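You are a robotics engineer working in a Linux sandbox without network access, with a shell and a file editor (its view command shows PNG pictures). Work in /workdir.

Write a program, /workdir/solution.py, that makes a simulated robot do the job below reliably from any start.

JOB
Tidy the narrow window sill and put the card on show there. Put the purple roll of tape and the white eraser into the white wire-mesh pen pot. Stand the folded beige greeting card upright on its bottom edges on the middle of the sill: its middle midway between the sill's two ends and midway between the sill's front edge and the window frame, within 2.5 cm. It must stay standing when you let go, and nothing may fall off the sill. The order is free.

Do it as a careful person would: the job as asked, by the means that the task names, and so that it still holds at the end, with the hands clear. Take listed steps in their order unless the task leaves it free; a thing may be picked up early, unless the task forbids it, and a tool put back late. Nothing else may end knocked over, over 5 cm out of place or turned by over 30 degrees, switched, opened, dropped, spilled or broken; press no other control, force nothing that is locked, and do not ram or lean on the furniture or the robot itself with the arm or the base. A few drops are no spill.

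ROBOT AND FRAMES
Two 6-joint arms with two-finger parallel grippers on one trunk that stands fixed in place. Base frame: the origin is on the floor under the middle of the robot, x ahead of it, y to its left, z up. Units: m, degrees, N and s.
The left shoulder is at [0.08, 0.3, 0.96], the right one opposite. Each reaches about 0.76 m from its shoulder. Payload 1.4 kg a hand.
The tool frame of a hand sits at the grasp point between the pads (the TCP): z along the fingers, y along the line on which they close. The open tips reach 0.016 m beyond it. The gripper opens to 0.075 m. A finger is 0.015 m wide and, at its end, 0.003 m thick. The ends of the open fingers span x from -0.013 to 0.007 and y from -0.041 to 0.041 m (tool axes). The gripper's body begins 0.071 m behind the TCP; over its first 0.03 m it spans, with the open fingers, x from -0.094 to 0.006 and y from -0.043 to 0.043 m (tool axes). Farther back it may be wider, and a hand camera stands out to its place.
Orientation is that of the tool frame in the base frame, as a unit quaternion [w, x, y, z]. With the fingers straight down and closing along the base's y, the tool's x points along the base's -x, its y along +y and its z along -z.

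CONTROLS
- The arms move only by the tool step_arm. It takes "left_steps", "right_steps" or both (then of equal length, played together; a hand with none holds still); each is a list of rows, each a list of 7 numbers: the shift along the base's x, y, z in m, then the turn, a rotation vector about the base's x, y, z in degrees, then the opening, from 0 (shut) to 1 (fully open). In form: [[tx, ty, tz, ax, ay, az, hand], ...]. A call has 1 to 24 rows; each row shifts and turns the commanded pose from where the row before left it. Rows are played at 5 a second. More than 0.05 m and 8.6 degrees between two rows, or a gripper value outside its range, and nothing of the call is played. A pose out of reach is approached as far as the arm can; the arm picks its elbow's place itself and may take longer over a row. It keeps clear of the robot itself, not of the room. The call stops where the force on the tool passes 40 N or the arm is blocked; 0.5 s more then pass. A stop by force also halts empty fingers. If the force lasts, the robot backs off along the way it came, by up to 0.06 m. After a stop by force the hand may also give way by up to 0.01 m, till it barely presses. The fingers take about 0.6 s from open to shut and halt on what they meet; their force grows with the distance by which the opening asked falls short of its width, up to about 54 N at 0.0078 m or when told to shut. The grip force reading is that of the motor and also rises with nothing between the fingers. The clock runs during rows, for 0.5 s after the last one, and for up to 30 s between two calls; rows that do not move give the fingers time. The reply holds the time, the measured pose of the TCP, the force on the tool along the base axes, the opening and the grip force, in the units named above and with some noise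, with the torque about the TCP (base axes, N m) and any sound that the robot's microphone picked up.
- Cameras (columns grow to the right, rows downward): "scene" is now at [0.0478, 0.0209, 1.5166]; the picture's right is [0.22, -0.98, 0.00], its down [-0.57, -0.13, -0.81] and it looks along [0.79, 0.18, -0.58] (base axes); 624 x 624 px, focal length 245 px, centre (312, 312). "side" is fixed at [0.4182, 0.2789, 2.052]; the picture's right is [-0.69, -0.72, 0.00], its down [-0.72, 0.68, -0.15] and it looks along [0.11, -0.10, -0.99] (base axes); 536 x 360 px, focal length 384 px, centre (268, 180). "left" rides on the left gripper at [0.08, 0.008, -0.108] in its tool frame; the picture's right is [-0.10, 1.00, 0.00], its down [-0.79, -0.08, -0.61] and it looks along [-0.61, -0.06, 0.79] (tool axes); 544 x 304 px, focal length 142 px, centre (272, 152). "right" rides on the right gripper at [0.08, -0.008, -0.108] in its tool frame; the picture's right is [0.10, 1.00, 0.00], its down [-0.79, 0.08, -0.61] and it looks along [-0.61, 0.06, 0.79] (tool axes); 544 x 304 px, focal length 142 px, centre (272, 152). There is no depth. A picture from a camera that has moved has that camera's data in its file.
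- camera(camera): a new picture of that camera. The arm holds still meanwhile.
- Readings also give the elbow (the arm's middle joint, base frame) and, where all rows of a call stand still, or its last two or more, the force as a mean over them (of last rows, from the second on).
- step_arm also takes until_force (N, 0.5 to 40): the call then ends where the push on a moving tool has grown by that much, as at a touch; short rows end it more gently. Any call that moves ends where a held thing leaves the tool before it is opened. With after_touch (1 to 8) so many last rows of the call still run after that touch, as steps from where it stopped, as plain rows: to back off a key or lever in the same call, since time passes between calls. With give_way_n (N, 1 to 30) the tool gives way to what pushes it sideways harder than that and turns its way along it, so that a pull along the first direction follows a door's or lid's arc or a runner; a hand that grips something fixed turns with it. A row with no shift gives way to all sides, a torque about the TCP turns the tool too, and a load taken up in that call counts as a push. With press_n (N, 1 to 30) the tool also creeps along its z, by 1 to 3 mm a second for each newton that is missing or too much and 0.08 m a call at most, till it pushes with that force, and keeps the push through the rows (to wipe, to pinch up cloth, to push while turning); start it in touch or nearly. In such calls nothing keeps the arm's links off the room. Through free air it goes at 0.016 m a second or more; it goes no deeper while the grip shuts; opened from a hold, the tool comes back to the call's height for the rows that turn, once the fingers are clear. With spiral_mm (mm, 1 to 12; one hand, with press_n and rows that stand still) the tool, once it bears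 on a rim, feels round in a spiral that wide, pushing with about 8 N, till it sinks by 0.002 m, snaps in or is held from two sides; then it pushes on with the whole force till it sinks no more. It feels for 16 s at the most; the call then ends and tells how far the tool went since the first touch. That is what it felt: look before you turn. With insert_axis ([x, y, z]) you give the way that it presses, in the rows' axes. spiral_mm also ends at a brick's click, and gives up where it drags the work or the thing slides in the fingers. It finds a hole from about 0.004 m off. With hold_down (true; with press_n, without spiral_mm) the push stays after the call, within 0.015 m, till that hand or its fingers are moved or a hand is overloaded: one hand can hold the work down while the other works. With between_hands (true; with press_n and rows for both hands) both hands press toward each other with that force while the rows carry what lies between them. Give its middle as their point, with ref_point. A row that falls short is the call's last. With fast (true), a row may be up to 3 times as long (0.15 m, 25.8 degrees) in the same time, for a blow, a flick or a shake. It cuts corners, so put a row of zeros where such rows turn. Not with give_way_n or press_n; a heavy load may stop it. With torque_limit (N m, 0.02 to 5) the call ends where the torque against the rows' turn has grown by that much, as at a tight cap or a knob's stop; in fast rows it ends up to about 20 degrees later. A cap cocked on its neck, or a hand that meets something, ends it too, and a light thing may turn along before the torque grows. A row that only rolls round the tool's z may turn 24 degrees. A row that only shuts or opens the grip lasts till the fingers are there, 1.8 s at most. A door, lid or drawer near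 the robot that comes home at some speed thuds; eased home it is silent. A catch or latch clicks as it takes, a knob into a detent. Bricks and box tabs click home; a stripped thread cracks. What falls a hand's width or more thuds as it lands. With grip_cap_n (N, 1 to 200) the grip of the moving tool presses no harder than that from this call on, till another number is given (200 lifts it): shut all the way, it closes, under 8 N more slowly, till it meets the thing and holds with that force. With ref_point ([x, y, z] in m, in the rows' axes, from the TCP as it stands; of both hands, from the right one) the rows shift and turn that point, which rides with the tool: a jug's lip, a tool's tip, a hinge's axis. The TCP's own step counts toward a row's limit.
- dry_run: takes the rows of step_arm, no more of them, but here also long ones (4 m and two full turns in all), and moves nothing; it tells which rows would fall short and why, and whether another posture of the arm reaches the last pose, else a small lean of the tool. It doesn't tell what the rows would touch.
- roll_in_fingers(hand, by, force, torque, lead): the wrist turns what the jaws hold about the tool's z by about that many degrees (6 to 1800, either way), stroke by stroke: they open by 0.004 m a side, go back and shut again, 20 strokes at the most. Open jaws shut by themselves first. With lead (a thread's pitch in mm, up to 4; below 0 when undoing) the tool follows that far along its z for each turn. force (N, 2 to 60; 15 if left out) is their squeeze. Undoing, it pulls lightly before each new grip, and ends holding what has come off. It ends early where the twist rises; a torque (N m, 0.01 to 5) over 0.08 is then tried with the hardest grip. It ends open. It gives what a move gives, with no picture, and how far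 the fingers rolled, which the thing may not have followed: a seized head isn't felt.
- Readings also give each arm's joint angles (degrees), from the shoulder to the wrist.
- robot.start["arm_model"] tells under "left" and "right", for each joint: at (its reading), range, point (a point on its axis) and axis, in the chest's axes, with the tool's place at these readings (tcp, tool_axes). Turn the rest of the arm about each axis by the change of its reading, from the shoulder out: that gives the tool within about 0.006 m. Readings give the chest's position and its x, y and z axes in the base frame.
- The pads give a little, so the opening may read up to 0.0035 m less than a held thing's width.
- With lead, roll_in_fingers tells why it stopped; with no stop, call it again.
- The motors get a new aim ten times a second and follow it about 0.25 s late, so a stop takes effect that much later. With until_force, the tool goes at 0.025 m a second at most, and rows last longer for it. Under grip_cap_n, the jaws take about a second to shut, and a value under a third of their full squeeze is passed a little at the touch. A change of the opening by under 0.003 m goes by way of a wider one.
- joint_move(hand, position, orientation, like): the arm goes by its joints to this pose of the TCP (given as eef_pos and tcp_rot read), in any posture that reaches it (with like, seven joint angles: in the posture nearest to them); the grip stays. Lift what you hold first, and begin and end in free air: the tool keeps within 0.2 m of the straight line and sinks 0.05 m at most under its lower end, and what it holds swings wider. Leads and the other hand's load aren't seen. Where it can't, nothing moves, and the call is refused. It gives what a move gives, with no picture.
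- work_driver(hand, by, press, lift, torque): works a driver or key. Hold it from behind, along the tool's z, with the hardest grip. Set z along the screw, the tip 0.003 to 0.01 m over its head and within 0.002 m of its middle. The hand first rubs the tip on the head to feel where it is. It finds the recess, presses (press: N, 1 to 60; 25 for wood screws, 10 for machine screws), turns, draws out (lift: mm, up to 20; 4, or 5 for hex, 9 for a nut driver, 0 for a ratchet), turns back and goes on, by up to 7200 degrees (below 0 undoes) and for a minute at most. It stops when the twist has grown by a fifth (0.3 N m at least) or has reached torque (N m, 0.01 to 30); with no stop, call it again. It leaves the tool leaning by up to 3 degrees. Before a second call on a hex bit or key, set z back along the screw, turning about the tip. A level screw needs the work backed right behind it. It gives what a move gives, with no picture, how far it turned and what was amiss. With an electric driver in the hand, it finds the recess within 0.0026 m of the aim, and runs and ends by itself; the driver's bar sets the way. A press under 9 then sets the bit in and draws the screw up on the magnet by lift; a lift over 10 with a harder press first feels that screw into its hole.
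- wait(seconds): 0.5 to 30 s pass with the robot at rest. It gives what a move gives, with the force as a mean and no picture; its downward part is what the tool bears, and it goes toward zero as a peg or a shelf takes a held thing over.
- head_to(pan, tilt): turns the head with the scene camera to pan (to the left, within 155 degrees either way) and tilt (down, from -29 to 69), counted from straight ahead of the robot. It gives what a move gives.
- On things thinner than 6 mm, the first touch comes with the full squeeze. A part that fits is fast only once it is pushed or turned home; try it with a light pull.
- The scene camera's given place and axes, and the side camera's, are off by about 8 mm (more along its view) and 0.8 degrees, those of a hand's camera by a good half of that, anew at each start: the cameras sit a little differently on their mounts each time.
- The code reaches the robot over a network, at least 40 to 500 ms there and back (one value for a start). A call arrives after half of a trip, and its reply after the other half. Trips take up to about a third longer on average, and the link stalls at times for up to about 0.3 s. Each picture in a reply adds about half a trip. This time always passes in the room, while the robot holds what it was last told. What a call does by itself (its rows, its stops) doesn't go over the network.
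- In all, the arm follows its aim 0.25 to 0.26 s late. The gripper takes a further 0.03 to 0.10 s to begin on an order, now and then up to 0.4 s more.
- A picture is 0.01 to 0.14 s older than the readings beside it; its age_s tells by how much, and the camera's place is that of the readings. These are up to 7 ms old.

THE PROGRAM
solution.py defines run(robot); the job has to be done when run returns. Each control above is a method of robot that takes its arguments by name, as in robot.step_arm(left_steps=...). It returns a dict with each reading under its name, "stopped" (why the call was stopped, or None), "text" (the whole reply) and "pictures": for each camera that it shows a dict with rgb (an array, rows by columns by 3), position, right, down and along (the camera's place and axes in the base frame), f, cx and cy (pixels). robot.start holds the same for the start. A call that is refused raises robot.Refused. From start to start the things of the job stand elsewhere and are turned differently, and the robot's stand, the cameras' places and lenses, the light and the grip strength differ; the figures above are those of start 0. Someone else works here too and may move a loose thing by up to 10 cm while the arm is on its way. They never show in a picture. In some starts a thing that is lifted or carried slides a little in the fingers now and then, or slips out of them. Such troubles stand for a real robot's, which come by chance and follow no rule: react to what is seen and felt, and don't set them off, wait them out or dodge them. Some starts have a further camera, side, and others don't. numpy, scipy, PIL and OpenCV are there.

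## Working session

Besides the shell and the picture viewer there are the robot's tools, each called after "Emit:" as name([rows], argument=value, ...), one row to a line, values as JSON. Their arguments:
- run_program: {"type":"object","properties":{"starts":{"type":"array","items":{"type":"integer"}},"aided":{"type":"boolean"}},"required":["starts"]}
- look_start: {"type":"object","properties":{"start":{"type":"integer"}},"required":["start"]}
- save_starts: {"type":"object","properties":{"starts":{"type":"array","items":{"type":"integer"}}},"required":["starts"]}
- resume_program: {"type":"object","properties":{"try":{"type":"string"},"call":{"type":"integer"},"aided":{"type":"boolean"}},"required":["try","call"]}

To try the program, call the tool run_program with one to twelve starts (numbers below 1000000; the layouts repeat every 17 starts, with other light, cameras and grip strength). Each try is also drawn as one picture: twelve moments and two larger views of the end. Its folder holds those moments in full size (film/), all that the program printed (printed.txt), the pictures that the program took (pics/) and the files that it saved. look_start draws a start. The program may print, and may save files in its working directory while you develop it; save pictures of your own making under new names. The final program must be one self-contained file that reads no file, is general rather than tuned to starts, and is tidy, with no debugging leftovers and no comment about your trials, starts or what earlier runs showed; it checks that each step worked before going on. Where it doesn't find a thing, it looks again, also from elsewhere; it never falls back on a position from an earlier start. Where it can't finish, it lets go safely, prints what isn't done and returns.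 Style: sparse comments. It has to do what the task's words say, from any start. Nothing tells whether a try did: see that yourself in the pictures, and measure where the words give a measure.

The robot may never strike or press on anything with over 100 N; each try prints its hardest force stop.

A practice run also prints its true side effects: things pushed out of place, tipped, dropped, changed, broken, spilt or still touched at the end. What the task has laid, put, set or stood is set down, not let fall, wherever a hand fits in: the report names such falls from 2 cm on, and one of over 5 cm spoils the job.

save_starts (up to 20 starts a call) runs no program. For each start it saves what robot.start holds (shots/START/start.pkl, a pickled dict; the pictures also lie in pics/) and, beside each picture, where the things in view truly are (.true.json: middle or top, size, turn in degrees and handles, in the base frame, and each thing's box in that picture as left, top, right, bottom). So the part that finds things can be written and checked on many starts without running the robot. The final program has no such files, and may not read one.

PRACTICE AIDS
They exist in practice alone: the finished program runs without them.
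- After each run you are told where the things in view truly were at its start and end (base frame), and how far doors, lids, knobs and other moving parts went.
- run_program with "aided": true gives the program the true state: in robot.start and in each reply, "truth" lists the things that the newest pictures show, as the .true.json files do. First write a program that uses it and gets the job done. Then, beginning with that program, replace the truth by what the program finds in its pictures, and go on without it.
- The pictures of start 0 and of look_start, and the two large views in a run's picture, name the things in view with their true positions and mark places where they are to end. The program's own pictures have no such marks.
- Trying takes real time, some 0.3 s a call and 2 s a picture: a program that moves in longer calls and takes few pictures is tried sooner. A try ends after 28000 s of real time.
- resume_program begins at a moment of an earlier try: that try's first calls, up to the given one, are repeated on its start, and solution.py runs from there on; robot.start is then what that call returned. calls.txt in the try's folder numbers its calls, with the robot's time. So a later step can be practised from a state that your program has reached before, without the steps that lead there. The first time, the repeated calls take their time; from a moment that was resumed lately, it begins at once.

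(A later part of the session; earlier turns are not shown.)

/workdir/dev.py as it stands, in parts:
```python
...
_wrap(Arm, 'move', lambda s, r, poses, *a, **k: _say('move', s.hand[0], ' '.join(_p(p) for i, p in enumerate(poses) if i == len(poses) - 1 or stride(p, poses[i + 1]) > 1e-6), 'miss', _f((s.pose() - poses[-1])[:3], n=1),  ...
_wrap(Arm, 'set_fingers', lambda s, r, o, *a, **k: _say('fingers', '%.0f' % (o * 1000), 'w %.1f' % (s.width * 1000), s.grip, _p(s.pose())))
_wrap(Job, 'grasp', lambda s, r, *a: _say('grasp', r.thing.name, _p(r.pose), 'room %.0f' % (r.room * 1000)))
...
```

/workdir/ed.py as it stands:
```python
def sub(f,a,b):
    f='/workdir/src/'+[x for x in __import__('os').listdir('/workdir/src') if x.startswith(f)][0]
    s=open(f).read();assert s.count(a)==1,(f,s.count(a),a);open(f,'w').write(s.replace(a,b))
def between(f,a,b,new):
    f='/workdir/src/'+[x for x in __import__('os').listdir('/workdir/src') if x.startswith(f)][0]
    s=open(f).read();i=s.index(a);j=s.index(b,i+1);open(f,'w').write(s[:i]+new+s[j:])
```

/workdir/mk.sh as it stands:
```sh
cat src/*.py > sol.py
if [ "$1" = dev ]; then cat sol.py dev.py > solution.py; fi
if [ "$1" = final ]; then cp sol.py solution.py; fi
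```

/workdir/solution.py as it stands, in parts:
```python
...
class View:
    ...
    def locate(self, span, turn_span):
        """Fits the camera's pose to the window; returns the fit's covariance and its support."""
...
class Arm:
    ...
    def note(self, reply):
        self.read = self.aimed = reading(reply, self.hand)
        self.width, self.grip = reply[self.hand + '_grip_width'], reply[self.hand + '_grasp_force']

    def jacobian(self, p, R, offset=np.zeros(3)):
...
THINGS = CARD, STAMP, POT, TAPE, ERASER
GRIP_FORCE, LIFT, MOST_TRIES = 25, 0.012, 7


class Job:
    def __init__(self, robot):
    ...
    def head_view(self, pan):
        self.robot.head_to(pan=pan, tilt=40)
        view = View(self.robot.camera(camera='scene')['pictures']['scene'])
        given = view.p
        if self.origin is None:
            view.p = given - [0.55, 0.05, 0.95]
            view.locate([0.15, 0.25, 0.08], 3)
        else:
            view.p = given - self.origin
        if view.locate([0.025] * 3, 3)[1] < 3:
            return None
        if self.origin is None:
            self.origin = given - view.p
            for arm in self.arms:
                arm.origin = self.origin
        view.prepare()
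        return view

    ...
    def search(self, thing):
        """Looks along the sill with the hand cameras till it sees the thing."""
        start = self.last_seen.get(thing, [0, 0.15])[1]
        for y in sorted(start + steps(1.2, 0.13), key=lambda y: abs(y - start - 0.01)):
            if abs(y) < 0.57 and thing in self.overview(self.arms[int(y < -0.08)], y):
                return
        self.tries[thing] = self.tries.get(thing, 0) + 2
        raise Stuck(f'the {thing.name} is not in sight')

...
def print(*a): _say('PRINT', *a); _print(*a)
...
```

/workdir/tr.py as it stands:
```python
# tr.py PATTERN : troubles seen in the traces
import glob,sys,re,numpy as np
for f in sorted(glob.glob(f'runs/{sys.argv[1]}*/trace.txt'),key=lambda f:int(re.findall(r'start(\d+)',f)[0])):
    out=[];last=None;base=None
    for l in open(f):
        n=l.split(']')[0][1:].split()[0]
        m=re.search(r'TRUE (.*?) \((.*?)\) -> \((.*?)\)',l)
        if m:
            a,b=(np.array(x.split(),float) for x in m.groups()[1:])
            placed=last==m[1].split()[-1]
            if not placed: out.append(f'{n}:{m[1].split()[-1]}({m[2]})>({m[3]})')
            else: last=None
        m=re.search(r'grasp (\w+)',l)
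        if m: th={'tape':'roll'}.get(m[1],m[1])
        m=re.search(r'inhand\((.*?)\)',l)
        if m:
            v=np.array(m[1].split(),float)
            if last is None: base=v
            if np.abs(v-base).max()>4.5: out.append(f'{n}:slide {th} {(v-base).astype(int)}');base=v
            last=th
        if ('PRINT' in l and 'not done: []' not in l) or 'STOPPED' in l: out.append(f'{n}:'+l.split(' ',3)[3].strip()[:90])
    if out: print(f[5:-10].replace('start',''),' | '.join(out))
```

Emit:
run_program(starts=[2012,2013,2014,2015,2016,2017,2018,2019,2020,2021,2022,2023], aided=true)

```text
start 2012: the program ran to its end; ended at 172 s after 92 calls; force stops 0; side effects: none; picture: runs/016_start2012/film.png
truly, at the start (base frame, m): washi tape roll middle [0.614, 0.164, 0.96], turned 105.0 degrees; pen pot middle [0.594, 0.352, 0.999], turned 137.0 degrees; eraser middle [0.533, 0.249, 0.956], turned -176.0 degrees; greeting card middle [0.568, -0.159, 1.024], turned 90.0 degrees; window sill top [0.55, 0.0, 0.95], turned -90.0 degrees; rubber stamp middle [0.55, 0.544, 0.989], turned 90.0 degrees
truly, at the end (base frame, m): washi tape roll middle [0.592, 0.353, 0.964], turned 106.0 degrees; pen pot middle [0.594, 0.352, 0.999], turned 137.0 degrees; eraser middle [0.593, 0.353, 0.98], turned -179.0 degrees; greeting card middle [0.548, 0.004, 1.024], turned 90.0 degrees; window sill top [0.55, 0.0, 0.95], turned -90.0 degrees; rubber stamp middle [0.55, 0.544, 0.989], turned 90.0 degrees
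truly, parts that move: window handle turns from 0 (shut) to 90 (open) degrees: 0 at the start, 0 to 0 on the way, 0 at the end
the eraser has left the fingers

start 2013: the program ran to its end; ended at 177 s after 85 calls; force stops 0; side effects: none; picture: runs/016_start2013/film.png
truly, at the start (base frame, m): washi tape roll middle [0.489, 0.203, 0.96], turned 114.0 degrees; pen pot middle [0.53, 0.408, 0.999], turned 2.0 degrees; eraser middle [0.541, 0.257, 0.956], turned -88.0 degrees; greeting card middle [0.489, -0.215, 1.024], turned 90.0 degrees; window sill top [0.5, 0.05, 0.95], turned -90.0 degrees; rubber stamp middle [0.5, 0.597, 0.989], turned 90.0 degrees
truly, at the end (base frame, m): washi tape roll middle [0.53, 0.409, 0.964], turned 115.0 degrees; pen pot middle [0.53, 0.408, 0.999], turned 2.0 degrees; eraser middle [0.525, 0.407, 0.98], turned -95.0 degrees; greeting card middle [0.504, 0.048, 1.024], turned 91.0 degrees; window sill top [0.5, 0.05, 0.95], turned -90.0 degrees; rubber stamp middle [0.5, 0.597, 0.989], turned 90.0 degrees
truly, parts that move: window handle turns from 0 (shut) to 90 (open) degrees: 0 at the start, 0 to 0 on the way, 0 at the end
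the eraser has left the fingers

start 2014: the program ran to its end; ended at 150 s after 74 calls; force stops 0; side effects: none; picture: runs/016_start2014/film.png
truly, at the start (base frame, m): washi tape roll middle [0.571, 0.18, 0.96], turned 81.0 degrees; pen pot middle [0.626, 0.535, 0.999], turned -33.0 degrees; eraser middle [0.607, 0.261, 0.956], turned -66.0 degrees; greeting card middle [0.59, -0.134, 1.024], turned 90.0 degrees; window sill top [0.6, 0.1, 0.95], turned -90.0 degrees; rubber stamp middle [0.6, 0.691, 0.989], turned 90.0 degrees
truly, at the end (base frame, m): washi tape roll middle [0.628, 0.539, 0.964], turned 103.0 degrees; pen pot middle [0.626, 0.535, 0.999], turned -33.0 degrees; eraser middle [0.623, 0.533, 0.98], turned -69.0 degrees; greeting card middle [0.599, 0.102, 1.024], turned 91.0 degrees; window sill top [0.6, 0.1, 0.95], turned -90.0 degrees
truly, parts that move: window handle turns from 0 (shut) to 90 (open) degrees: 0 at the start, 0 to 0 on the way, 0 at the end

start 2015: the program ran to its end; ended at 155 s after 87 calls; force stops 0; side effects: none; picture: runs/016_start2015/film.png
truly, at the start (base frame, m): washi tape roll middle [0.608, 0.226, 0.96], turned -130.0 degrees; pen pot middle [0.586, 0.399, 0.999], turned 177.0 degrees; eraser middle [0.576, 0.312, 0.956], turned 120.0 degrees; greeting card middle [0.533, -0.13, 1.024], turned 90.0 degrees; window sill top [0.55, 0.05, 0.95], turned -90.0 degrees; rubber stamp middle [0.55, 0.616, 0.989], turned 90.0 degrees
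truly, at the end (base frame, m): washi tape roll middle [0.586, 0.401, 0.964], turned -129.0 degrees; pen pot middle [0.586, 0.399, 0.999], turned 177.0 degrees; eraser middle [0.585, 0.398, 0.98], turned 91.0 degrees; greeting card middle [0.552, 0.05, 1.024], turned 91.0 degrees; window sill top [0.55, 0.05, 0.95], turned -90.0 degrees; rubber stamp middle [0.55, 0.616, 0.989], turned 90.0 degrees
truly, parts that move: window handle turns from 0 (shut) to 90 (open) degrees: 0 at the start, 0 to 0 on the way, 0 at the end
the tape roll has left the fingers

start 2016: the program ran to its end; ended at 160 s after 92 calls; force stops 0; side effects: none; picture: runs/016_start2016/film.png
truly, at the start (base frame, m): washi tape roll middle [0.498, 0.217, 0.96], turned -152.0 degrees; pen pot middle [0.497, 0.529, 0.999], turned -153.0 degrees; eraser middle [0.478, 0.43, 0.956], turned -119.0 degrees; greeting card middle [0.468, -0.108, 1.024], turned 90.0 degrees; window sill top [0.5, 0.1, 0.95], turned -90.0 degrees
truly, at the end (base frame, m): washi tape roll middle [0.488, 0.527, 0.964], turned -159.0 degrees; pen pot middle [0.497, 0.529, 0.999], turned -153.0 degrees; eraser middle [0.479, 0.531, 0.985], turned 156.0 degrees; greeting card middle [0.504, 0.096, 1.024], turned 90.0 degrees; window sill top [0.5, 0.1, 0.95], turned -90.0 degrees; rubber stamp middle [0.5, 0.697, 0.989], turned 90.0 degrees
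truly, parts that move: window handle turns from 0 (shut) to 90 (open) degrees: 0 at the start, 0 to 0 on the way, 0 at the end
the card has left the fingers

start 2017: the program ran to its end; ended at 175 s after 90 calls; force stops 0; side effects: none; picture: runs/016_start2017/film.png
truly, at the start (base frame, m): washi tape roll middle [0.659, 0.058, 0.96], turned 74.0 degrees; pen pot middle [0.625, 0.383, 0.999], turned 80.0 degrees; eraser middle [0.579, 0.185, 0.956], turned -165.0 degrees; greeting card middle [0.572, -0.074, 1.024], turned 90.0 degrees; window sill top [0.6, 0.05, 0.95], turned -90.0 degrees; rubber stamp middle [0.6, 0.505, 0.989], turned 90.0 degrees
truly, at the end (base frame, m): washi tape roll middle [0.623, 0.385, 0.964], turned 83.0 degrees; pen pot middle [0.625, 0.383, 0.999], turned 80.0 degrees; eraser middle [0.624, 0.378, 0.98], turned 177.0 degrees; greeting card middle [0.598, 0.056, 1.024], turned 91.0 degrees; window sill top [0.6, 0.05, 0.95], turned -90.0 degrees; rubber stamp middle [0.6, 0.505, 0.989], turned 90.0 degrees
truly, parts that move: window handle turns from 0 (shut) to 90 (open) degrees: 0 at the start, 0 to 0 on the way, 0 at the end
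the tape roll has left the fingers

start 2018: the program ran to its end; ended at 134 s after 61 calls; force stops 0; side effects: none; picture: runs/016_start2018/film.png
truly, at the start (base frame, m): washi tape roll middle [0.52, 0.108, 0.96], turned -155.0 degrees; pen pot middle [0.576, 0.35, 0.999], turned -127.0 degrees; eraser middle [0.536, 0.243, 0.956], turned -118.0 degrees; greeting card middle [0.571, -0.141, 1.024], turned 90.0 degrees; window sill top [0.55, 0.0, 0.95], turned -90.0 degrees; rubber stamp middle [0.55, 0.542, 0.989], turned 90.0 degrees
truly, at the end (base frame, m): washi tape roll middle [0.573, 0.351, 0.964], turned -154.0 degrees; pen pot middle [0.576, 0.35, 0.999], turned -127.0 degrees; eraser middle [0.577, 0.346, 0.98], turned 179.0 degrees; greeting card middle [0.552, -0.001, 1.024], turned 91.0 degrees; window sill top [0.55, 0.0, 0.95], turned -90.0 degrees; rubber stamp middle [0.55, 0.542, 0.989], turned 90.0 degrees
truly, parts that move: window handle turns from 0 (shut) to 90 (open) degrees: 0 at the start, 0 to 0 on the way, 0 at the end

start 2019: the program ran to its end; ended at 177 s after 103 calls; force stops 0; side effects: none; picture: runs/016_start2019/film.png
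truly, at the start (base frame, m): washi tape roll middle [0.571, 0.143, 0.96], turned -92.0 degrees; pen pot middle [0.557, 0.383, 0.999], turned -67.0 degrees; eraser middle [0.574, 0.206, 0.956], turned -166.0 degrees; greeting card middle [0.559, -0.224, 1.024], turned 90.0 degrees; window sill top [0.55, 0.05, 0.95], turned -90.0 degrees; rubber stamp middle [0.55, 0.548, 0.989], turned 90.0 degrees
truly, at the end (base frame, m): washi tape roll middle [0.556, 0.384, 0.964], turned -37.0 degrees; pen pot middle [0.557, 0.383, 0.999], turned -66.0 degrees; eraser middle [0.557, 0.382, 0.98], turned -179.0 degrees; greeting card middle [0.549, 0.049, 1.024], turned 91.0 degrees; window sill top [0.55, 0.05, 0.95], turned -90.0 degrees; rubber stamp middle [0.55, 0.548, 0.989], turned 90.0 degrees
truly, parts that move: window handle turns from 0 (shut) to 90 (open) degrees: 0 at the start, 0 to 0 on the way, 0 at the end
the tape roll has left the fingers

start 2020: the program ran to its end; ended at 260 s after 133 calls; force stops 0; side effects: none; picture: runs/016_start2020/film.png
truly, at the start (base frame, m): washi tape roll middle [0.582, -0.123, 0.96], turned -23.0 degrees; pen pot middle [0.562, 0.223, 0.999], turned -64.0 degrees; eraser middle [0.557, 0.038, 0.956], turned 115.0 degrees; greeting card middle [0.519, -0.473, 1.024], turned 90.0 degrees; window sill top [0.55, 0.0, 0.95], turned -90.0 degrees; rubber stamp middle [0.55, 0.343, 0.989], turned 90.0 degrees
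truly, at the end (base frame, m): washi tape roll middle [0.558, 0.226, 0.964], turned -12.0 degrees; pen pot middle [0.562, 0.223, 0.999], turned -64.0 degrees; eraser middle [0.564, 0.222, 0.98], turned -179.0 degrees; greeting card middle [0.551, 0.002, 1.024], turned 90.0 degrees; window sill top [0.55, 0.0, 0.95], turned -90.0 degrees; rubber stamp middle [0.55, 0.343, 0.989], turned 90.0 degrees
truly, parts that move: window handle turns from 0 (shut) to 90 (open) degrees: 0 at the start, 0 to 0 on the way, 0 at the end
the eraser has left the fingers

start 2021: the program ran to its end; ended at 188 s after 92 calls; force stops 0; side effects: none; picture: runs/016_start2021/film.png
truly, at the start (base frame, m): washi tape roll middle [0.606, 0.146, 0.96], turned -79.0 degrees; pen pot middle [0.529, 0.435, 0.999], turned -35.0 degrees; eraser middle [0.503, 0.221, 0.956], turned -94.0 degrees; greeting card middle [0.566, -0.14, 1.024], turned 90.0 degrees; window sill top [0.55, 0.0, 0.95], turned -90.0 degrees; rubber stamp middle [0.55, 0.535, 0.989], turned 90.0 degrees
truly, at the end (base frame, m): washi tape roll middle [0.533, 0.436, 0.964], turned -76.0 degrees; pen pot middle [0.529, 0.435, 0.999], turned -35.0 degrees; eraser middle [0.526, 0.437, 0.98], turned 23.0 degrees; greeting card middle [0.557, -0.006, 1.024], turned 91.0 degrees; window sill top [0.55, 0.0, 0.95], turned -90.0 degrees; rubber stamp middle [0.55, 0.535, 0.989], turned 90.0 degrees
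truly, parts that move: window handle turns from 0 (shut) to 90 (open) degrees: 0 at the start, 0 to 0 on the way, 0 at the end
the eraser has left the fingers

start 2022: the program ran to its end; ended at 181 s after 95 calls; force stops 0; side effects: none; picture: runs/016_start2022/film.png
truly, at the start (base frame, m): washi tape roll middle [0.575, 0.085, 0.96], turned -127.0 degrees; pen pot middle [0.581, 0.432, 0.999], turned 35.0 degrees; eraser middle [0.602, 0.285, 0.956], turned 101.0 degrees; greeting card middle [0.603, -0.078, 1.024], turned 90.0 degrees; window sill top [0.6, 0.1, 0.95], turned -90.0 degrees; rubber stamp middle [0.6, 0.554, 0.989], turned 90.0 degrees
truly, at the end (base frame, m): washi tape roll middle [0.581, 0.433, 0.964], turned -139.0 degrees; pen pot middle [0.581, 0.432, 0.999], turned 35.0 degrees; eraser middle [0.582, 0.433, 0.98], turned 89.0 degrees; greeting card middle [0.601, 0.101, 1.024], turned 90.0 degrees; window sill top [0.6, 0.1, 0.95], turned -90.0 degrees; rubber stamp middle [0.6, 0.554, 0.989], turned 90.0 degrees
truly, parts that move: window handle turns from 0 (shut) to 90 (open) degrees: 0 at the start, 0 to 0 on the way, 0 at the end
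the tape roll has left the fingers

start 2023: the program ran to its end; ended at 150 s after 66 calls; force stops 0; side effects: none; picture: runs/016_start2023/film.png
truly, at the start (base frame, m): washi tape roll middle [0.638, 0.103, 0.96], turned 34.0 degrees; pen pot middle [0.58, 0.496, 0.999], turned 178.0 degrees; eraser middle [0.648, 0.334, 0.956], turned -178.0 degrees; greeting card middle [0.628, -0.104, 1.024], turned 90.0 degrees; window sill top [0.6, 0.05, 0.95], turned -90.0 degrees; rubber stamp middle [0.6, 0.629, 0.989], turned 90.0 degrees
truly, at the end (base frame, m): washi tape roll middle [0.579, 0.481, 0.964], turned 44.0 degrees; pen pot middle [0.58, 0.496, 0.999], turned 178.0 degrees; eraser middle [0.585, 0.496, 0.98], turned 85.0 degrees; greeting card middle [0.601, 0.052, 1.024], turned 91.0 degrees; window sill top [0.6, 0.05, 0.95], turned -90.0 degrees; rubber stamp middle [0.6, 0.629, 0.989], turned 90.0 degrees
truly, parts that move: window handle turns from 0 (shut) to 90 (open) degrees: 0 at the start, 0 to 0 on the way, 0 at the end
```

```bash
cd /workdir && grep -H "PRINT" runs/016*/trace.txt | cut -c10-120 | sed 's/\/trace.txt//' ; python3 tr.py 016 | cut -c1-330
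```

```text
start2012:[0 0] PRINT mode 1
start2012:[40 72] PRINT injected eraser (-17 250 14)
start2012:[41 75] PRINT the eraser has left the fingers
start2013:[0 0] PRINT mode 1
start2013:[37 73] PRINT injected eraser (39 208 16)
start2013:[38 78] PRINT the eraser has left the fingers
start2014:[0 0] PRINT mode 4
start2014:[43 93] PRINT injected eraser (22 436 131)
start2015:[0 0] PRINT mode 0
start2015:[21 33] PRINT injected tape roll (57 175 25)
start2015:[22 37] PRINT the tape roll has left the fingers
start2016:[0 0] PRINT mode 2
start2016:[60 105] PRINT injected card (-34 -201 81)
start2016:[61 107] PRINT the card has left the fingers
start2017:[0 0] PRINT mode 0
start2017:[20 39] PRINT injected tape roll (59 10 14)
start2017:[21 44] PRINT the tape roll has left the fingers
start2018:[0 0] PRINT mode 5
start2018:[37 82] PRINT injected eraser (25 346 126)
start2019:[0 0] PRINT mode 0
start2019:[22 35] PRINT injected tape roll (20 93 14)
start2019:[23 40] PRINT the tape roll has left the fingers
start2020:[0 0] PRINT mode 5
start2020:[51 93] PRINT injected eraser (24 103 19)
start2020:[52 96] PRINT the eraser has left the fingers
start2021:[0 0] PRINT mode 5
start2021:[41 84] PRINT injected eraser (25 315 20)
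start2021:[42 87] PRINT the eraser has left the fingers
start2022:[0 0] PRINT mode 0
start2022:[24 43] PRINT injected tape roll (53 44 17)
start2022:[25 47] PRINT the tape roll has left the fingers
start2023:[0 0] PRINT mode 4
start2023:[43 95] PRINT injected eraser (-22 441 132)
016_2012 0:mode 1 | 40:injected eraser (-17 250 14) | 41:the eraser has left the fingers | 50:eraser(-14 250 6)>(2 185 6)
016_2013 0:mode 1 | 37:injected eraser (39 208 16) | 38:the eraser has left the fingers | 70:card(-11 -265 74)>(-7 -263 74) | 75:slide card [-1 -2  5]
016_2014 0:mode 4 | 43:injected eraser (22 436 131) | 64:slide card [-1  6  1]
016_2015 0:mode 0 | 21:injected tape roll (57 175 25) | 22:the tape roll has left the fingers | 74:card(-17 -180 74)>(-13 -177 74)
016_2016 0:mode 2 | 35:slide eraser [ -5   1 -12] | 36:slide eraser [ 2  3 10] | 46:roll(-4 430 14)>(-12 427 14) | 55:card(-32 -208 74)>(-29 -207 74) | 60:injected card (-34 -201 81) | 61:the card has left the fingers
016_2017 0:mode 0 | 20:injected tape roll (59 10 14) | 21:the tape roll has left the fingers | 58:eraser(-21 135 6)>(-22 138 6) | 76:card(-28 -124 74)>(-25 -121 75)
016_2018 0:mode 5 | 37:injected eraser (25 346 126)
016_2019 0:mode 0 | 22:injected tape roll (20 93 14) | 23:the tape roll has left the fingers | 95:slide card [-3  5  1]
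016_2020 0:mode 5 | 23:slide roll [ 5 -2  0] | 26:slide roll [-5 -3 -3] | 46:eraser(7 38 6)>(10 39 6) | 48:slide eraser [5 1 0] | 51:injected eraser (24 103 19) | 52:the eraser has left the fingers | 94:card(-31 -473 74)>(-25 -469 75) | 100:slide card [1 6 1] | 119:card(-3 -282 74)>(0 -281 74) | 123:slide card [ 3 -5  1]
016_2021 0:mode 5 | 19:slide roll [2 5 1] | 22:slide roll [ 0 -5 -2] | 41:injected eraser (25 315 20) | 42:the eraser has left the fingers | 67:slide eraser [-1  5  0] | 68:roll(-22 435 14)>(-17 436 14) | 79:card(16 -140 74)>(20 -137 74)
016_2022 0:mode 0 | 8:roll(-25 -15 10)>(53 42 10) | 24:injected tape roll (53 44 17) | 25:the tape roll has left the fingers | 82:card(3 -178 74)>(6 -176 75)
016_2023 0:mode 4 | 42:roll(-18 448 14)>(-21 431 14) | 43:injected eraser (-22 441 132) | 53:card(28 -154 74)>(32 -150 74)
```

```bash
cd /workdir && cat > e5.py <<'E'
from ed import *
sub('h','''        start = self.last_seen.get(thing, [0, 0.15])[1]
''','''        start = self.last_seen.get(thing, np.mean([*self.last_seen.values()] or [np.zeros(3)], 0))[1]
''')
sub('h','''            view.p = given - [0.55, 0.05, 0.95]
            view.locate([0.15, 0.25, 0.08], 3)
''','''            view.p = given - SEARCH_MIDDLE
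            view.locate(SEARCH_SPAN, 3)
''')
sub('h','''GRIP_FORCE, LIFT, MOST_TRIES = 25, 0.012, 7
''','''GRIP_FORCE, LIFT, MOST_TRIES = 25, 0.012, 7
# The box of the base frame in which the sill's middle is sought.
SEARCH_MIDDLE, SEARCH_SPAN = np.array([0.55, 0.05, 0.95]), [0.15, 0.25, 0.08]
''')
E
python3 e5.py && sh mk.sh final && python3 -c "import solution" && wc solution.py && grep -n "^# ---" -B3 solution.py | head -50; python3 - <<'E'
import ast,re
s=open('/workdir/solution.py').read()
t=ast.parse(s)
names=set()
for n in ast.walk(t):
    if isinstance(n,(ast.FunctionDef,ast.ClassDef)): names.add(n.name)
    if isinstance(n,ast.Name) and isinstance(n.ctx,ast.Store): names.add(n.id)
    if isinstance(n,ast.Attribute) and isinstance(n.ctx,ast.Store): names.add(n.attr)
    if isinstance(n,ast.arg): names.add(n.arg)
print([n for n in names if len(re.findall(r'\b'+n+r'\b',s))<2])
E
```

```text
 1380  8226 66056 solution.py
77-    return x, s[i]
78-
79-
80:# ---------------------------------------------------------------- pictures
--
280-        self.sharp = [g / np.float32(contrast) for g in self.sharp]
281-
282-
283:# ---------------------------------------------------------------- things
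--
534-TAPE, STAMP, POT, ERASER, CARD = Tape(), Stamp(), Pot(), Eraser(), Card()
535-
536-
537:# ---------------------------------------------------------------- kinematics
--
566-    return places, np.stack([UP + 0 * side, side, side, side, yaw_axis, z], -2), spare
567-
568-
569:# ---------------------------------------------------------------- room and plans
--
868-        self.pose, self.place = poses[i], places[i]
869-
870-
871:# ---------------------------------------------------------------- arms
--
1055-        return np.r_[self.root + [0.26, 0.02 * self.side, 0.12], 0, 30, FULL_OPENING]
1056-
1057-
1058:# ---------------------------------------------------------------- the job
['grip']
```

Emit:
run_program(starts=[5000,5001,5002,5003,5004,5005,5006,5007,5008,5009,5010,5011])

```text
start 5000: the program ran to its end; ended at 131 s after 70 calls; force stops 0; side effects: none; picture: runs/017_start5000/film.png
truly, at the start (base frame, m): washi tape roll middle [0.574, 0.05, 0.96], turned -12.0 degrees; pen pot middle [0.559, 0.389, 0.999], turned 174.0 degrees; eraser middle [0.579, 0.135, 0.956], turned -18.0 degrees; greeting card middle [0.562, -0.241, 1.024], turned 90.0 degrees; window sill top [0.55, 0.05, 0.95], turned -90.0 degrees; rubber stamp middle [0.55, 0.501, 0.989], turned 90.0 degrees
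truly, at the end (base frame, m): washi tape roll middle [0.556, 0.387, 0.964], turned -13.0 degrees; pen pot middle [0.559, 0.389, 0.999], turned 174.0 degrees; eraser middle [0.562, 0.389, 0.98], turned 1.0 degrees; greeting card middle [0.547, 0.05, 1.024], turned 90.0 degrees; window sill top [0.55, 0.05, 0.95], turned -90.0 degrees; rubber stamp middle [0.55, 0.501, 0.989], turned 90.0 degrees
truly, parts that move: window handle turns from 0 (shut) to 90 (open) degrees: 0 at the start, 0 to 0 on the way, 0 at the end

start 5001: the program ran to its end; ended at 127 s after 74 calls; force stops 0; side effects: none; picture: runs/017_start5001/film.png
truly, at the start (base frame, m): washi tape roll middle [0.559, 0.003, 0.96], turned -5.0 degrees; pen pot middle [0.591, 0.338, 0.999], turned -22.0 degrees; eraser middle [0.594, 0.217, 0.956], turned 139.0 degrees; greeting card middle [0.567, -0.171, 1.024], turned 90.0 degrees; window sill top [0.55, 0.05, 0.95], turned -90.0 degrees; rubber stamp middle [0.55, 0.509, 0.989], turned 90.0 degrees
truly, at the end (base frame, m): washi tape roll middle [0.589, 0.338, 0.964], turned -6.0 degrees; pen pot middle [0.591, 0.338, 0.999], turned -22.0 degrees; eraser middle [0.594, 0.339, 0.98], turned -179.0 degrees; greeting card middle [0.549, 0.05, 1.024], turned 91.0 degrees; window sill top [0.55, 0.05, 0.95], turned -90.0 degrees; rubber stamp middle [0.55, 0.509, 0.989], turned 90.0 degrees
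truly, parts that move: window handle turns from 0 (shut) to 90 (open) degrees: 0 at the start, 0 to 0 on the way, 0 at the end

start 5002: the program ran to its end; ended at 124 s after 65 calls; force stops 0; side effects: none; picture: runs/017_start5002/film.png
truly, at the start (base frame, m): washi tape roll middle [0.498, -0.022, 0.96], turned -74.0 degrees; pen pot middle [0.484, 0.235, 0.999], turned -176.0 degrees; eraser middle [0.51, 0.074, 0.956], turned -173.0 degrees; greeting card middle [0.521, -0.26, 1.024], turned 90.0 degrees; window sill top [0.5, 0.0, 0.95], turned -90.0 degrees; rubber stamp middle [0.5, 0.36, 0.989], turned 90.0 degrees
truly, at the end (base frame, m): washi tape roll middle [0.483, 0.236, 0.964], turned -75.0 degrees; pen pot middle [0.484, 0.235, 0.999], turned -176.0 degrees; eraser middle [0.484, 0.236, 0.98], turned 180.0 degrees; greeting card middle [0.504, -0.001, 1.024], turned 90.0 degrees; window sill top [0.5, 0.0, 0.95], turned -90.0 degrees; rubber stamp middle [0.5, 0.36, 0.989], turned 90.0 degrees
truly, parts that move: window handle turns from 0 (shut) to 90 (open) degrees: 0 at the start, 0 to 0 on the way, 0 at the end

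start 5003: the program ran to its end; ended at 124 s after 68 calls; force stops 0; side effects: none; picture: runs/017_start5003/film.png
truly, at the start (base frame, m): washi tape roll middle [0.542, 0.166, 0.96], turned -50.0 degrees; pen pot middle [0.563, 0.511, 0.999], turned -165.0 degrees; eraser middle [0.607, 0.306, 0.956], turned 124.0 degrees; greeting card middle [0.532, 0.022, 1.024], turned 90.0 degrees; window sill top [0.55, 0.1, 0.95], turned -90.0 degrees; rubber stamp middle [0.55, 0.661, 0.989], turned 90.0 degrees
truly, at the end (base frame, m): washi tape roll middle [0.56, 0.51, 0.964], turned -49.0 degrees; pen pot middle [0.563, 0.511, 0.999], turned -165.0 degrees; eraser middle [0.567, 0.502, 0.983], turned 132.0 degrees; greeting card middle [0.554, 0.096, 1.024], turned 90.0 degrees; window sill top [0.55, 0.1, 0.95], turned -90.0 degrees; rubber stamp middle [0.55, 0.661, 0.989], turned 90.0 degrees
truly, parts that move: window handle turns from 0 (shut) to 90 (open) degrees: 0 at the start, 0 to 0 on the way, 0 at the end

start 5004: the program ran to its end; ended at 124 s after 70 calls; force stops 0; side effects: none; picture: runs/017_start5004/film.png
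truly, at the start (base frame, m): washi tape roll middle [0.614, 0.164, 0.96], turned 105.0 degrees; pen pot middle [0.594, 0.352, 0.999], turned 137.0 degrees; eraser middle [0.533, 0.249, 0.956], turned -176.0 degrees; greeting card middle [0.568, -0.159, 1.024], turned 90.0 degrees; window sill top [0.55, 0.0, 0.95], turned -90.0 degrees; rubber stamp middle [0.55, 0.544, 0.989], turned 90.0 degrees
truly, at the end (base frame, m): washi tape roll middle [0.596, 0.354, 0.964], turned 104.0 degrees; pen pot middle [0.594, 0.352, 0.999], turned 137.0 degrees; eraser middle [0.595, 0.353, 0.98], turned -173.0 degrees; greeting card middle [0.55, 0.002, 1.024], turned 91.0 degrees; window sill top [0.55, 0.0, 0.95], turned -90.0 degrees; rubber stamp middle [0.55, 0.544, 0.989], turned 90.0 degrees
truly, parts that move: window handle turns from 0 (shut) to 90 (open) degrees: 0 at the start, 0 to 0 on the way, 0 at the end

start 5005: the program ran to its end; ended at 149 s after 74 calls; force stops 0; side effects: none; picture: runs/017_start5005/film.png
truly, at the start (base frame, m): washi tape roll middle [0.489, 0.203, 0.96], turned 114.0 degrees; pen pot middle [0.53, 0.408, 0.999], turned 2.0 degrees; eraser middle [0.541, 0.257, 0.956], turned -88.0 degrees; greeting card middle [0.489, -0.215, 1.024], turned 90.0 degrees; window sill top [0.5, 0.05, 0.95], turned -90.0 degrees; rubber stamp middle [0.5, 0.597, 0.989], turned 90.0 degrees
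truly, at the end (base frame, m): washi tape roll middle [0.528, 0.409, 0.964], turned 119.0 degrees; pen pot middle [0.53, 0.408, 0.999], turned 2.0 degrees; eraser middle [0.535, 0.409, 0.98], turned -83.0 degrees; greeting card middle [0.499, 0.05, 1.024], turned 91.0 degrees; window sill top [0.5, 0.05, 0.95], turned -90.0 degrees; rubber stamp middle [0.5, 0.597, 0.989], turned 90.0 degrees
truly, parts that move: window handle turns from 0 (shut) to 90 (open) degrees: 0 at the start, 0 to 0 on the way, 0 at the end

start 5006: the program ran to its end; ended at 140 s after 67 calls; force stops 0; side effects: none; picture: runs/017_start5006/film.png
truly, at the start (base frame, m): washi tape roll middle [0.571, 0.18, 0.96], turned 81.0 degrees; pen pot middle [0.626, 0.535, 0.999], turned -33.0 degrees; eraser middle [0.607, 0.261, 0.956], turned -66.0 degrees; greeting card middle [0.59, -0.134, 1.024], turned 90.0 degrees; window sill top [0.6, 0.1, 0.95], turned -90.0 degrees; rubber stamp middle [0.6, 0.691, 0.989], turned 90.0 degrees
truly, at the end (base frame, m): washi tape roll middle [0.624, 0.535, 0.964], turned 95.0 degrees; pen pot middle [0.626, 0.535, 0.999], turned -33.0 degrees; eraser middle [0.625, 0.537, 0.98], turned 16.0 degrees; greeting card middle [0.604, 0.096, 1.024], turned 91.0 degrees; window sill top [0.6, 0.1, 0.95], turned -90.0 degrees
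truly, parts that move: window handle turns from 0 (shut) to 90 (open) degrees: 0 at the start, 0 to 0 on the way, 0 at the end

start 5007: the program ran to its end; ended at 124 s after 63 calls; force stops 0; side effects: none; picture: runs/017_start5007/film.png
truly, at the start (base frame, m): washi tape roll middle [0.608, 0.226, 0.96], turned -130.0 degrees; pen pot middle [0.586, 0.399, 0.999], turned 177.0 degrees; eraser middle [0.576, 0.312, 0.956], turned 120.0 degrees; greeting card middle [0.533, -0.13, 1.024], turned 90.0 degrees; window sill top [0.55, 0.05, 0.95], turned -90.0 degrees; rubber stamp middle [0.55, 0.616, 0.989], turned 90.0 degrees
truly, at the end (base frame, m): washi tape roll middle [0.582, 0.398, 0.964], turned -141.0 degrees; pen pot middle [0.586, 0.399, 0.999], turned 177.0 degrees; eraser middle [0.581, 0.398, 0.98], turned 90.0 degrees; greeting card middle [0.547, 0.052, 1.024], turned 91.0 degrees; window sill top [0.55, 0.05, 0.95], turned -90.0 degrees; rubber stamp middle [0.55, 0.616, 0.989], turned 90.0 degrees
truly, parts that move: window handle turns from 0 (shut) to 90 (open) degrees: 0 at the start, 0 to 0 on the way, 0 at the end

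start 5008: the program ran to its end; ended at 135 s after 64 calls; force stops 0; side effects: none; picture: runs/017_start5008/film.png
truly, at the start (base frame, m): washi tape roll middle [0.498, 0.217, 0.96], turned -152.0 degrees; pen pot middle [0.497, 0.529, 0.999], turned -153.0 degrees; eraser middle [0.478, 0.43, 0.956], turned -119.0 degrees; greeting card middle [0.468, -0.108, 1.024], turned 90.0 degrees; window sill top [0.5, 0.1, 0.95], turned -90.0 degrees
truly, at the end (base frame, m): washi tape roll middle [0.498, 0.529, 0.964], turned -145.0 degrees; pen pot middle [0.497, 0.529, 0.999], turned -153.0 degrees; eraser middle [0.499, 0.53, 0.98], turned -172.0 degrees; greeting card middle [0.501, 0.1, 1.024], turned 91.0 degrees; window sill top [0.5, 0.1, 0.95], turned -90.0 degrees; rubber stamp middle [0.5, 0.697, 0.989], turned 90.0 degrees
truly, parts that move: window handle turns from 0 (shut) to 90 (open) degrees: 0 at the start, 0 to 0 on the way, 0 at the end

start 5009: the program ran to its end; ended at 142 s after 74 calls; force stops 0; side effects: none; picture: runs/017_start5009/film.png
truly, at the start (base frame, m): washi tape roll middle [0.659, 0.058, 0.96], turned 74.0 degrees; pen pot middle [0.625, 0.383, 0.999], turned 80.0 degrees; eraser middle [0.579, 0.185, 0.956], turned -165.0 degrees; greeting card middle [0.572, -0.074, 1.024], turned 90.0 degrees; window sill top [0.6, 0.05, 0.95], turned -90.0 degrees; rubber stamp middle [0.6, 0.505, 0.989], turned 90.0 degrees
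truly, at the end (base frame, m): washi tape roll middle [0.627, 0.386, 0.964], turned 78.0 degrees; pen pot middle [0.625, 0.383, 0.999], turned 80.0 degrees; eraser middle [0.629, 0.383, 0.985], turned -164.0 degrees; greeting card middle [0.601, 0.054, 1.024], turned 91.0 degrees; window sill top [0.6, 0.05, 0.95], turned -90.0 degrees; rubber stamp middle [0.6, 0.505, 0.989], turned 90.0 degrees
truly, parts that move: window handle turns from 0 (shut) to 90 (open) degrees: 0 at the start, 0 to 0 on the way, 0 at the end

start 5010: the program ran to its end; ended at 113 s after 64 calls; force stops 0; side effects: none; picture: runs/017_start5010/film.png
truly, at the start (base frame, m): washi tape roll middle [0.52, 0.108, 0.96], turned -155.0 degrees; pen pot middle [0.576, 0.35, 0.999], turned -127.0 degrees; eraser middle [0.536, 0.243, 0.956], turned -118.0 degrees; greeting card middle [0.571, -0.141, 1.024], turned 90.0 degrees; window sill top [0.55, 0.0, 0.95], turned -90.0 degrees; rubber stamp middle [0.55, 0.542, 0.989], turned 90.0 degrees
truly, at the end (base frame, m): washi tape roll middle [0.579, 0.352, 0.964], turned -154.0 degrees; pen pot middle [0.576, 0.35, 0.999], turned -127.0 degrees; eraser middle [0.573, 0.354, 0.985], turned 179.0 degrees; greeting card middle [0.554, -0.001, 1.024], turned 91.0 degrees; window sill top [0.55, 0.0, 0.95], turned -90.0 degrees; rubber stamp middle [0.55, 0.542, 0.989], turned 90.0 degrees
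truly, parts that move: window handle turns from 0 (shut) to 90 (open) degrees: 0 at the start, 0 to 0 on the way, 0 at the end

start 5011: the program ran to its end; ended at 144 s after 73 calls; force stops 0; side effects: none; picture: runs/017_start5011/film.png
truly, at the start (base frame, m): washi tape roll middle [0.571, 0.143, 0.96], turned -92.0 degrees; pen pot middle [0.557, 0.383, 0.999], turned -67.0 degrees; eraser middle [0.574, 0.206, 0.956], turned -166.0 degrees; greeting card middle [0.559, -0.224, 1.024], turned 90.0 degrees; window sill top [0.55, 0.05, 0.95], turned -90.0 degrees; rubber stamp middle [0.55, 0.548, 0.989], turned 90.0 degrees
truly, at the end (base frame, m): washi tape roll middle [0.555, 0.385, 0.964], turned -95.0 degrees; pen pot middle [0.557, 0.383, 0.999], turned -67.0 degrees; eraser middle [0.558, 0.38, 0.98], turned -174.0 degrees; greeting card middle [0.551, 0.049, 1.024], turned 91.0 degrees; window sill top [0.55, 0.05, 0.95], turned -90.0 degrees; rubber stamp middle [0.55, 0.548, 0.989], turned 90.0 degrees
truly, parts that move: window handle turns from 0 (shut) to 90 (open) degrees: 0 at the start, 0 to 0 on the way, 0 at the end
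```

```bash
cd /workdir && cmp sol.py solution.py && md5sum solution.py && ls runs/017_start5003 runs/017_start5003/film && wc -c runs/017_*/printed.txt
```

```text
6739225568d12e4be031088d3d2d1553  solution.py
runs/017_start5003:
calls.txt
film
film.png
pics
printed.txt
solution.py

runs/017_start5003/film:
00_0s.png
01_6s.png
02_19s.png
03_34s.png
04_47s.png
05_60s.png
06_70s.png
07_81s.png
08_98s.png
09_110s.png
10_123s.png
11_124s.png
0 runs/017_start5000/printed.txt
0 runs/017_start5001/printed.txt
0 runs/017_start5002/printed.txt
0 runs/017_start5003/printed.txt
0 runs/017_start5004/printed.txt
0 runs/017_start5005/printed.txt
0 runs/017_start5006/printed.txt
0 runs/017_start5007/printed.txt
0 runs/017_start5008/printed.txt
0 runs/017_start5009/printed.txt
0 runs/017_start5010/printed.txt
0 runs/017_start5011/printed.txt
0 total
```

View /workdir/runs/017_start5003/film.png

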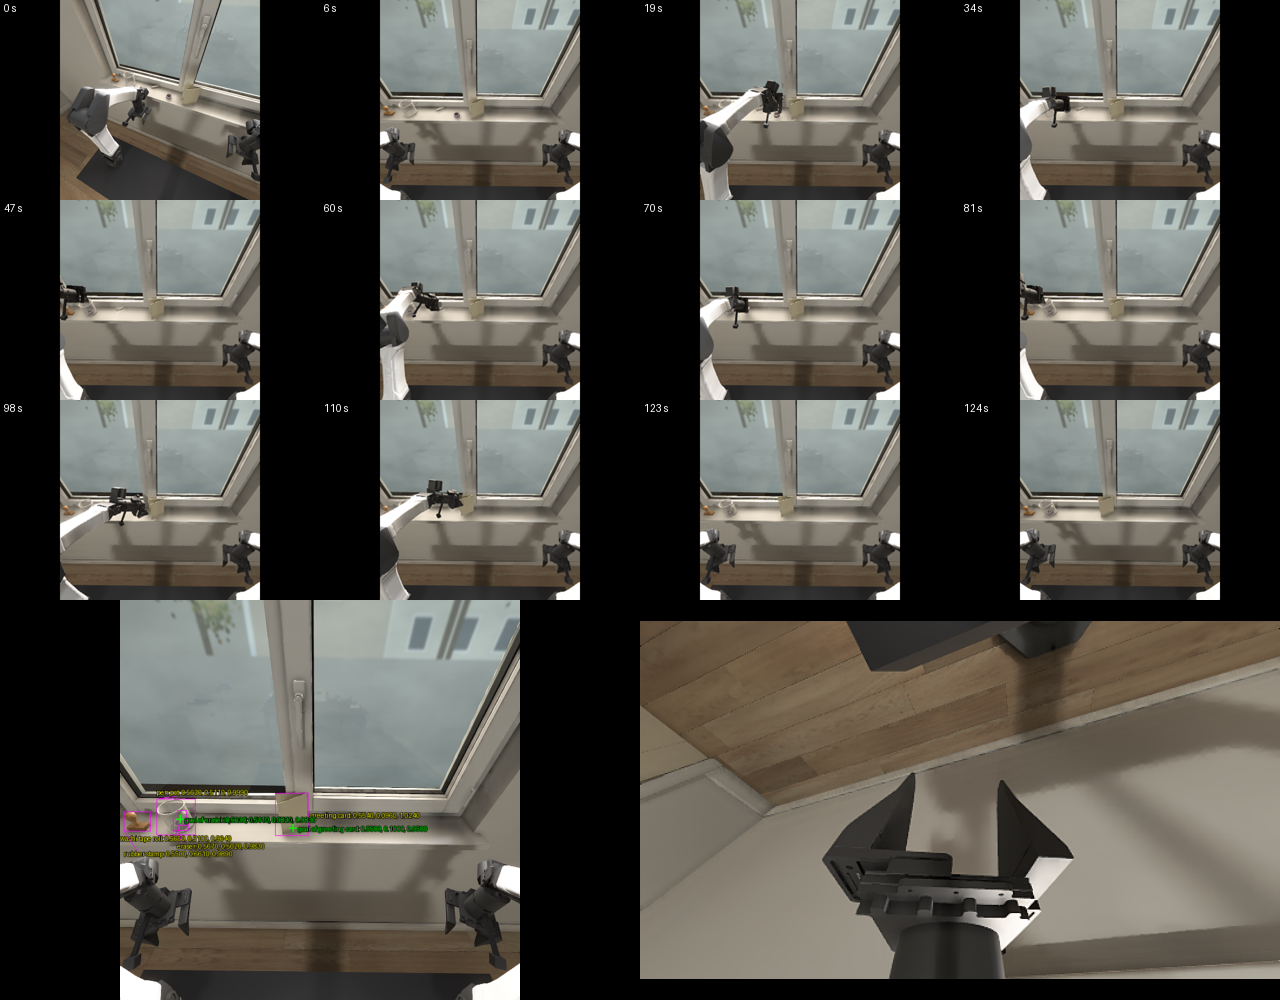

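```bash
cd /workdir && cat > e5.py <<'E'
from ed import *
sub('g',"""        self.width, self.grip = reply[self.hand + '_grip_width'], reply[self.hand + '_grasp_force']
""","""        self.width = reply[self.hand + '_grip_width']
""")
E
python3 e5.py && sed -i 's/, s\.grip, /, /' dev.py && sh mk.sh final && python3 -c "import solution" && md5sum solution.py && grep -n -i -E "truth|open\(|pickle|\bstart [0-9]|trial|debug|TODO" solution.py; grep -n "print(" solution.py; grep -n "#" solution.py | cut -c1-150
```

```text
b45ffcaa1795f15587c24906bd4e0f57  solution.py
1312:            print(trouble)
1377:        print(trouble)
1380:        print(f'Not done: the {thing.name} is not in its place.')
80:# ---------------------------------------------------------------- pictures
83:# Long edges of the window: axis (1 y, 2 z), x, z or y, from, to, brighter side (0 either).
103:# Outline of one fully open finger as its own hand camera sees it (tool axes).
283:# ---------------------------------------------------------------- things
537:# ---------------------------------------------------------------- kinematics
569:# ---------------------------------------------------------------- room and plans
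570:# A hand pose is (x, y, z, heading, tilt, opening), in m and degrees.
573:# Boxes, low and high corner: wall, bottom rail, glass, mullion, left stile, sash, its handle, reveals.
580:# Spheres (x, y, z, radius) in tool axes; a finger's y counts from its pad.
871:# ---------------------------------------------------------------- arms
1058:# ---------------------------------------------------------------- the job
1063:# The box of the base frame in which the sill's middle is sought.
1074:    # ---- looking
1148:    # ---- moving
1186:                        # Seen edge on, a panel does not show how far off it is.
1251:    # ---- steps
```

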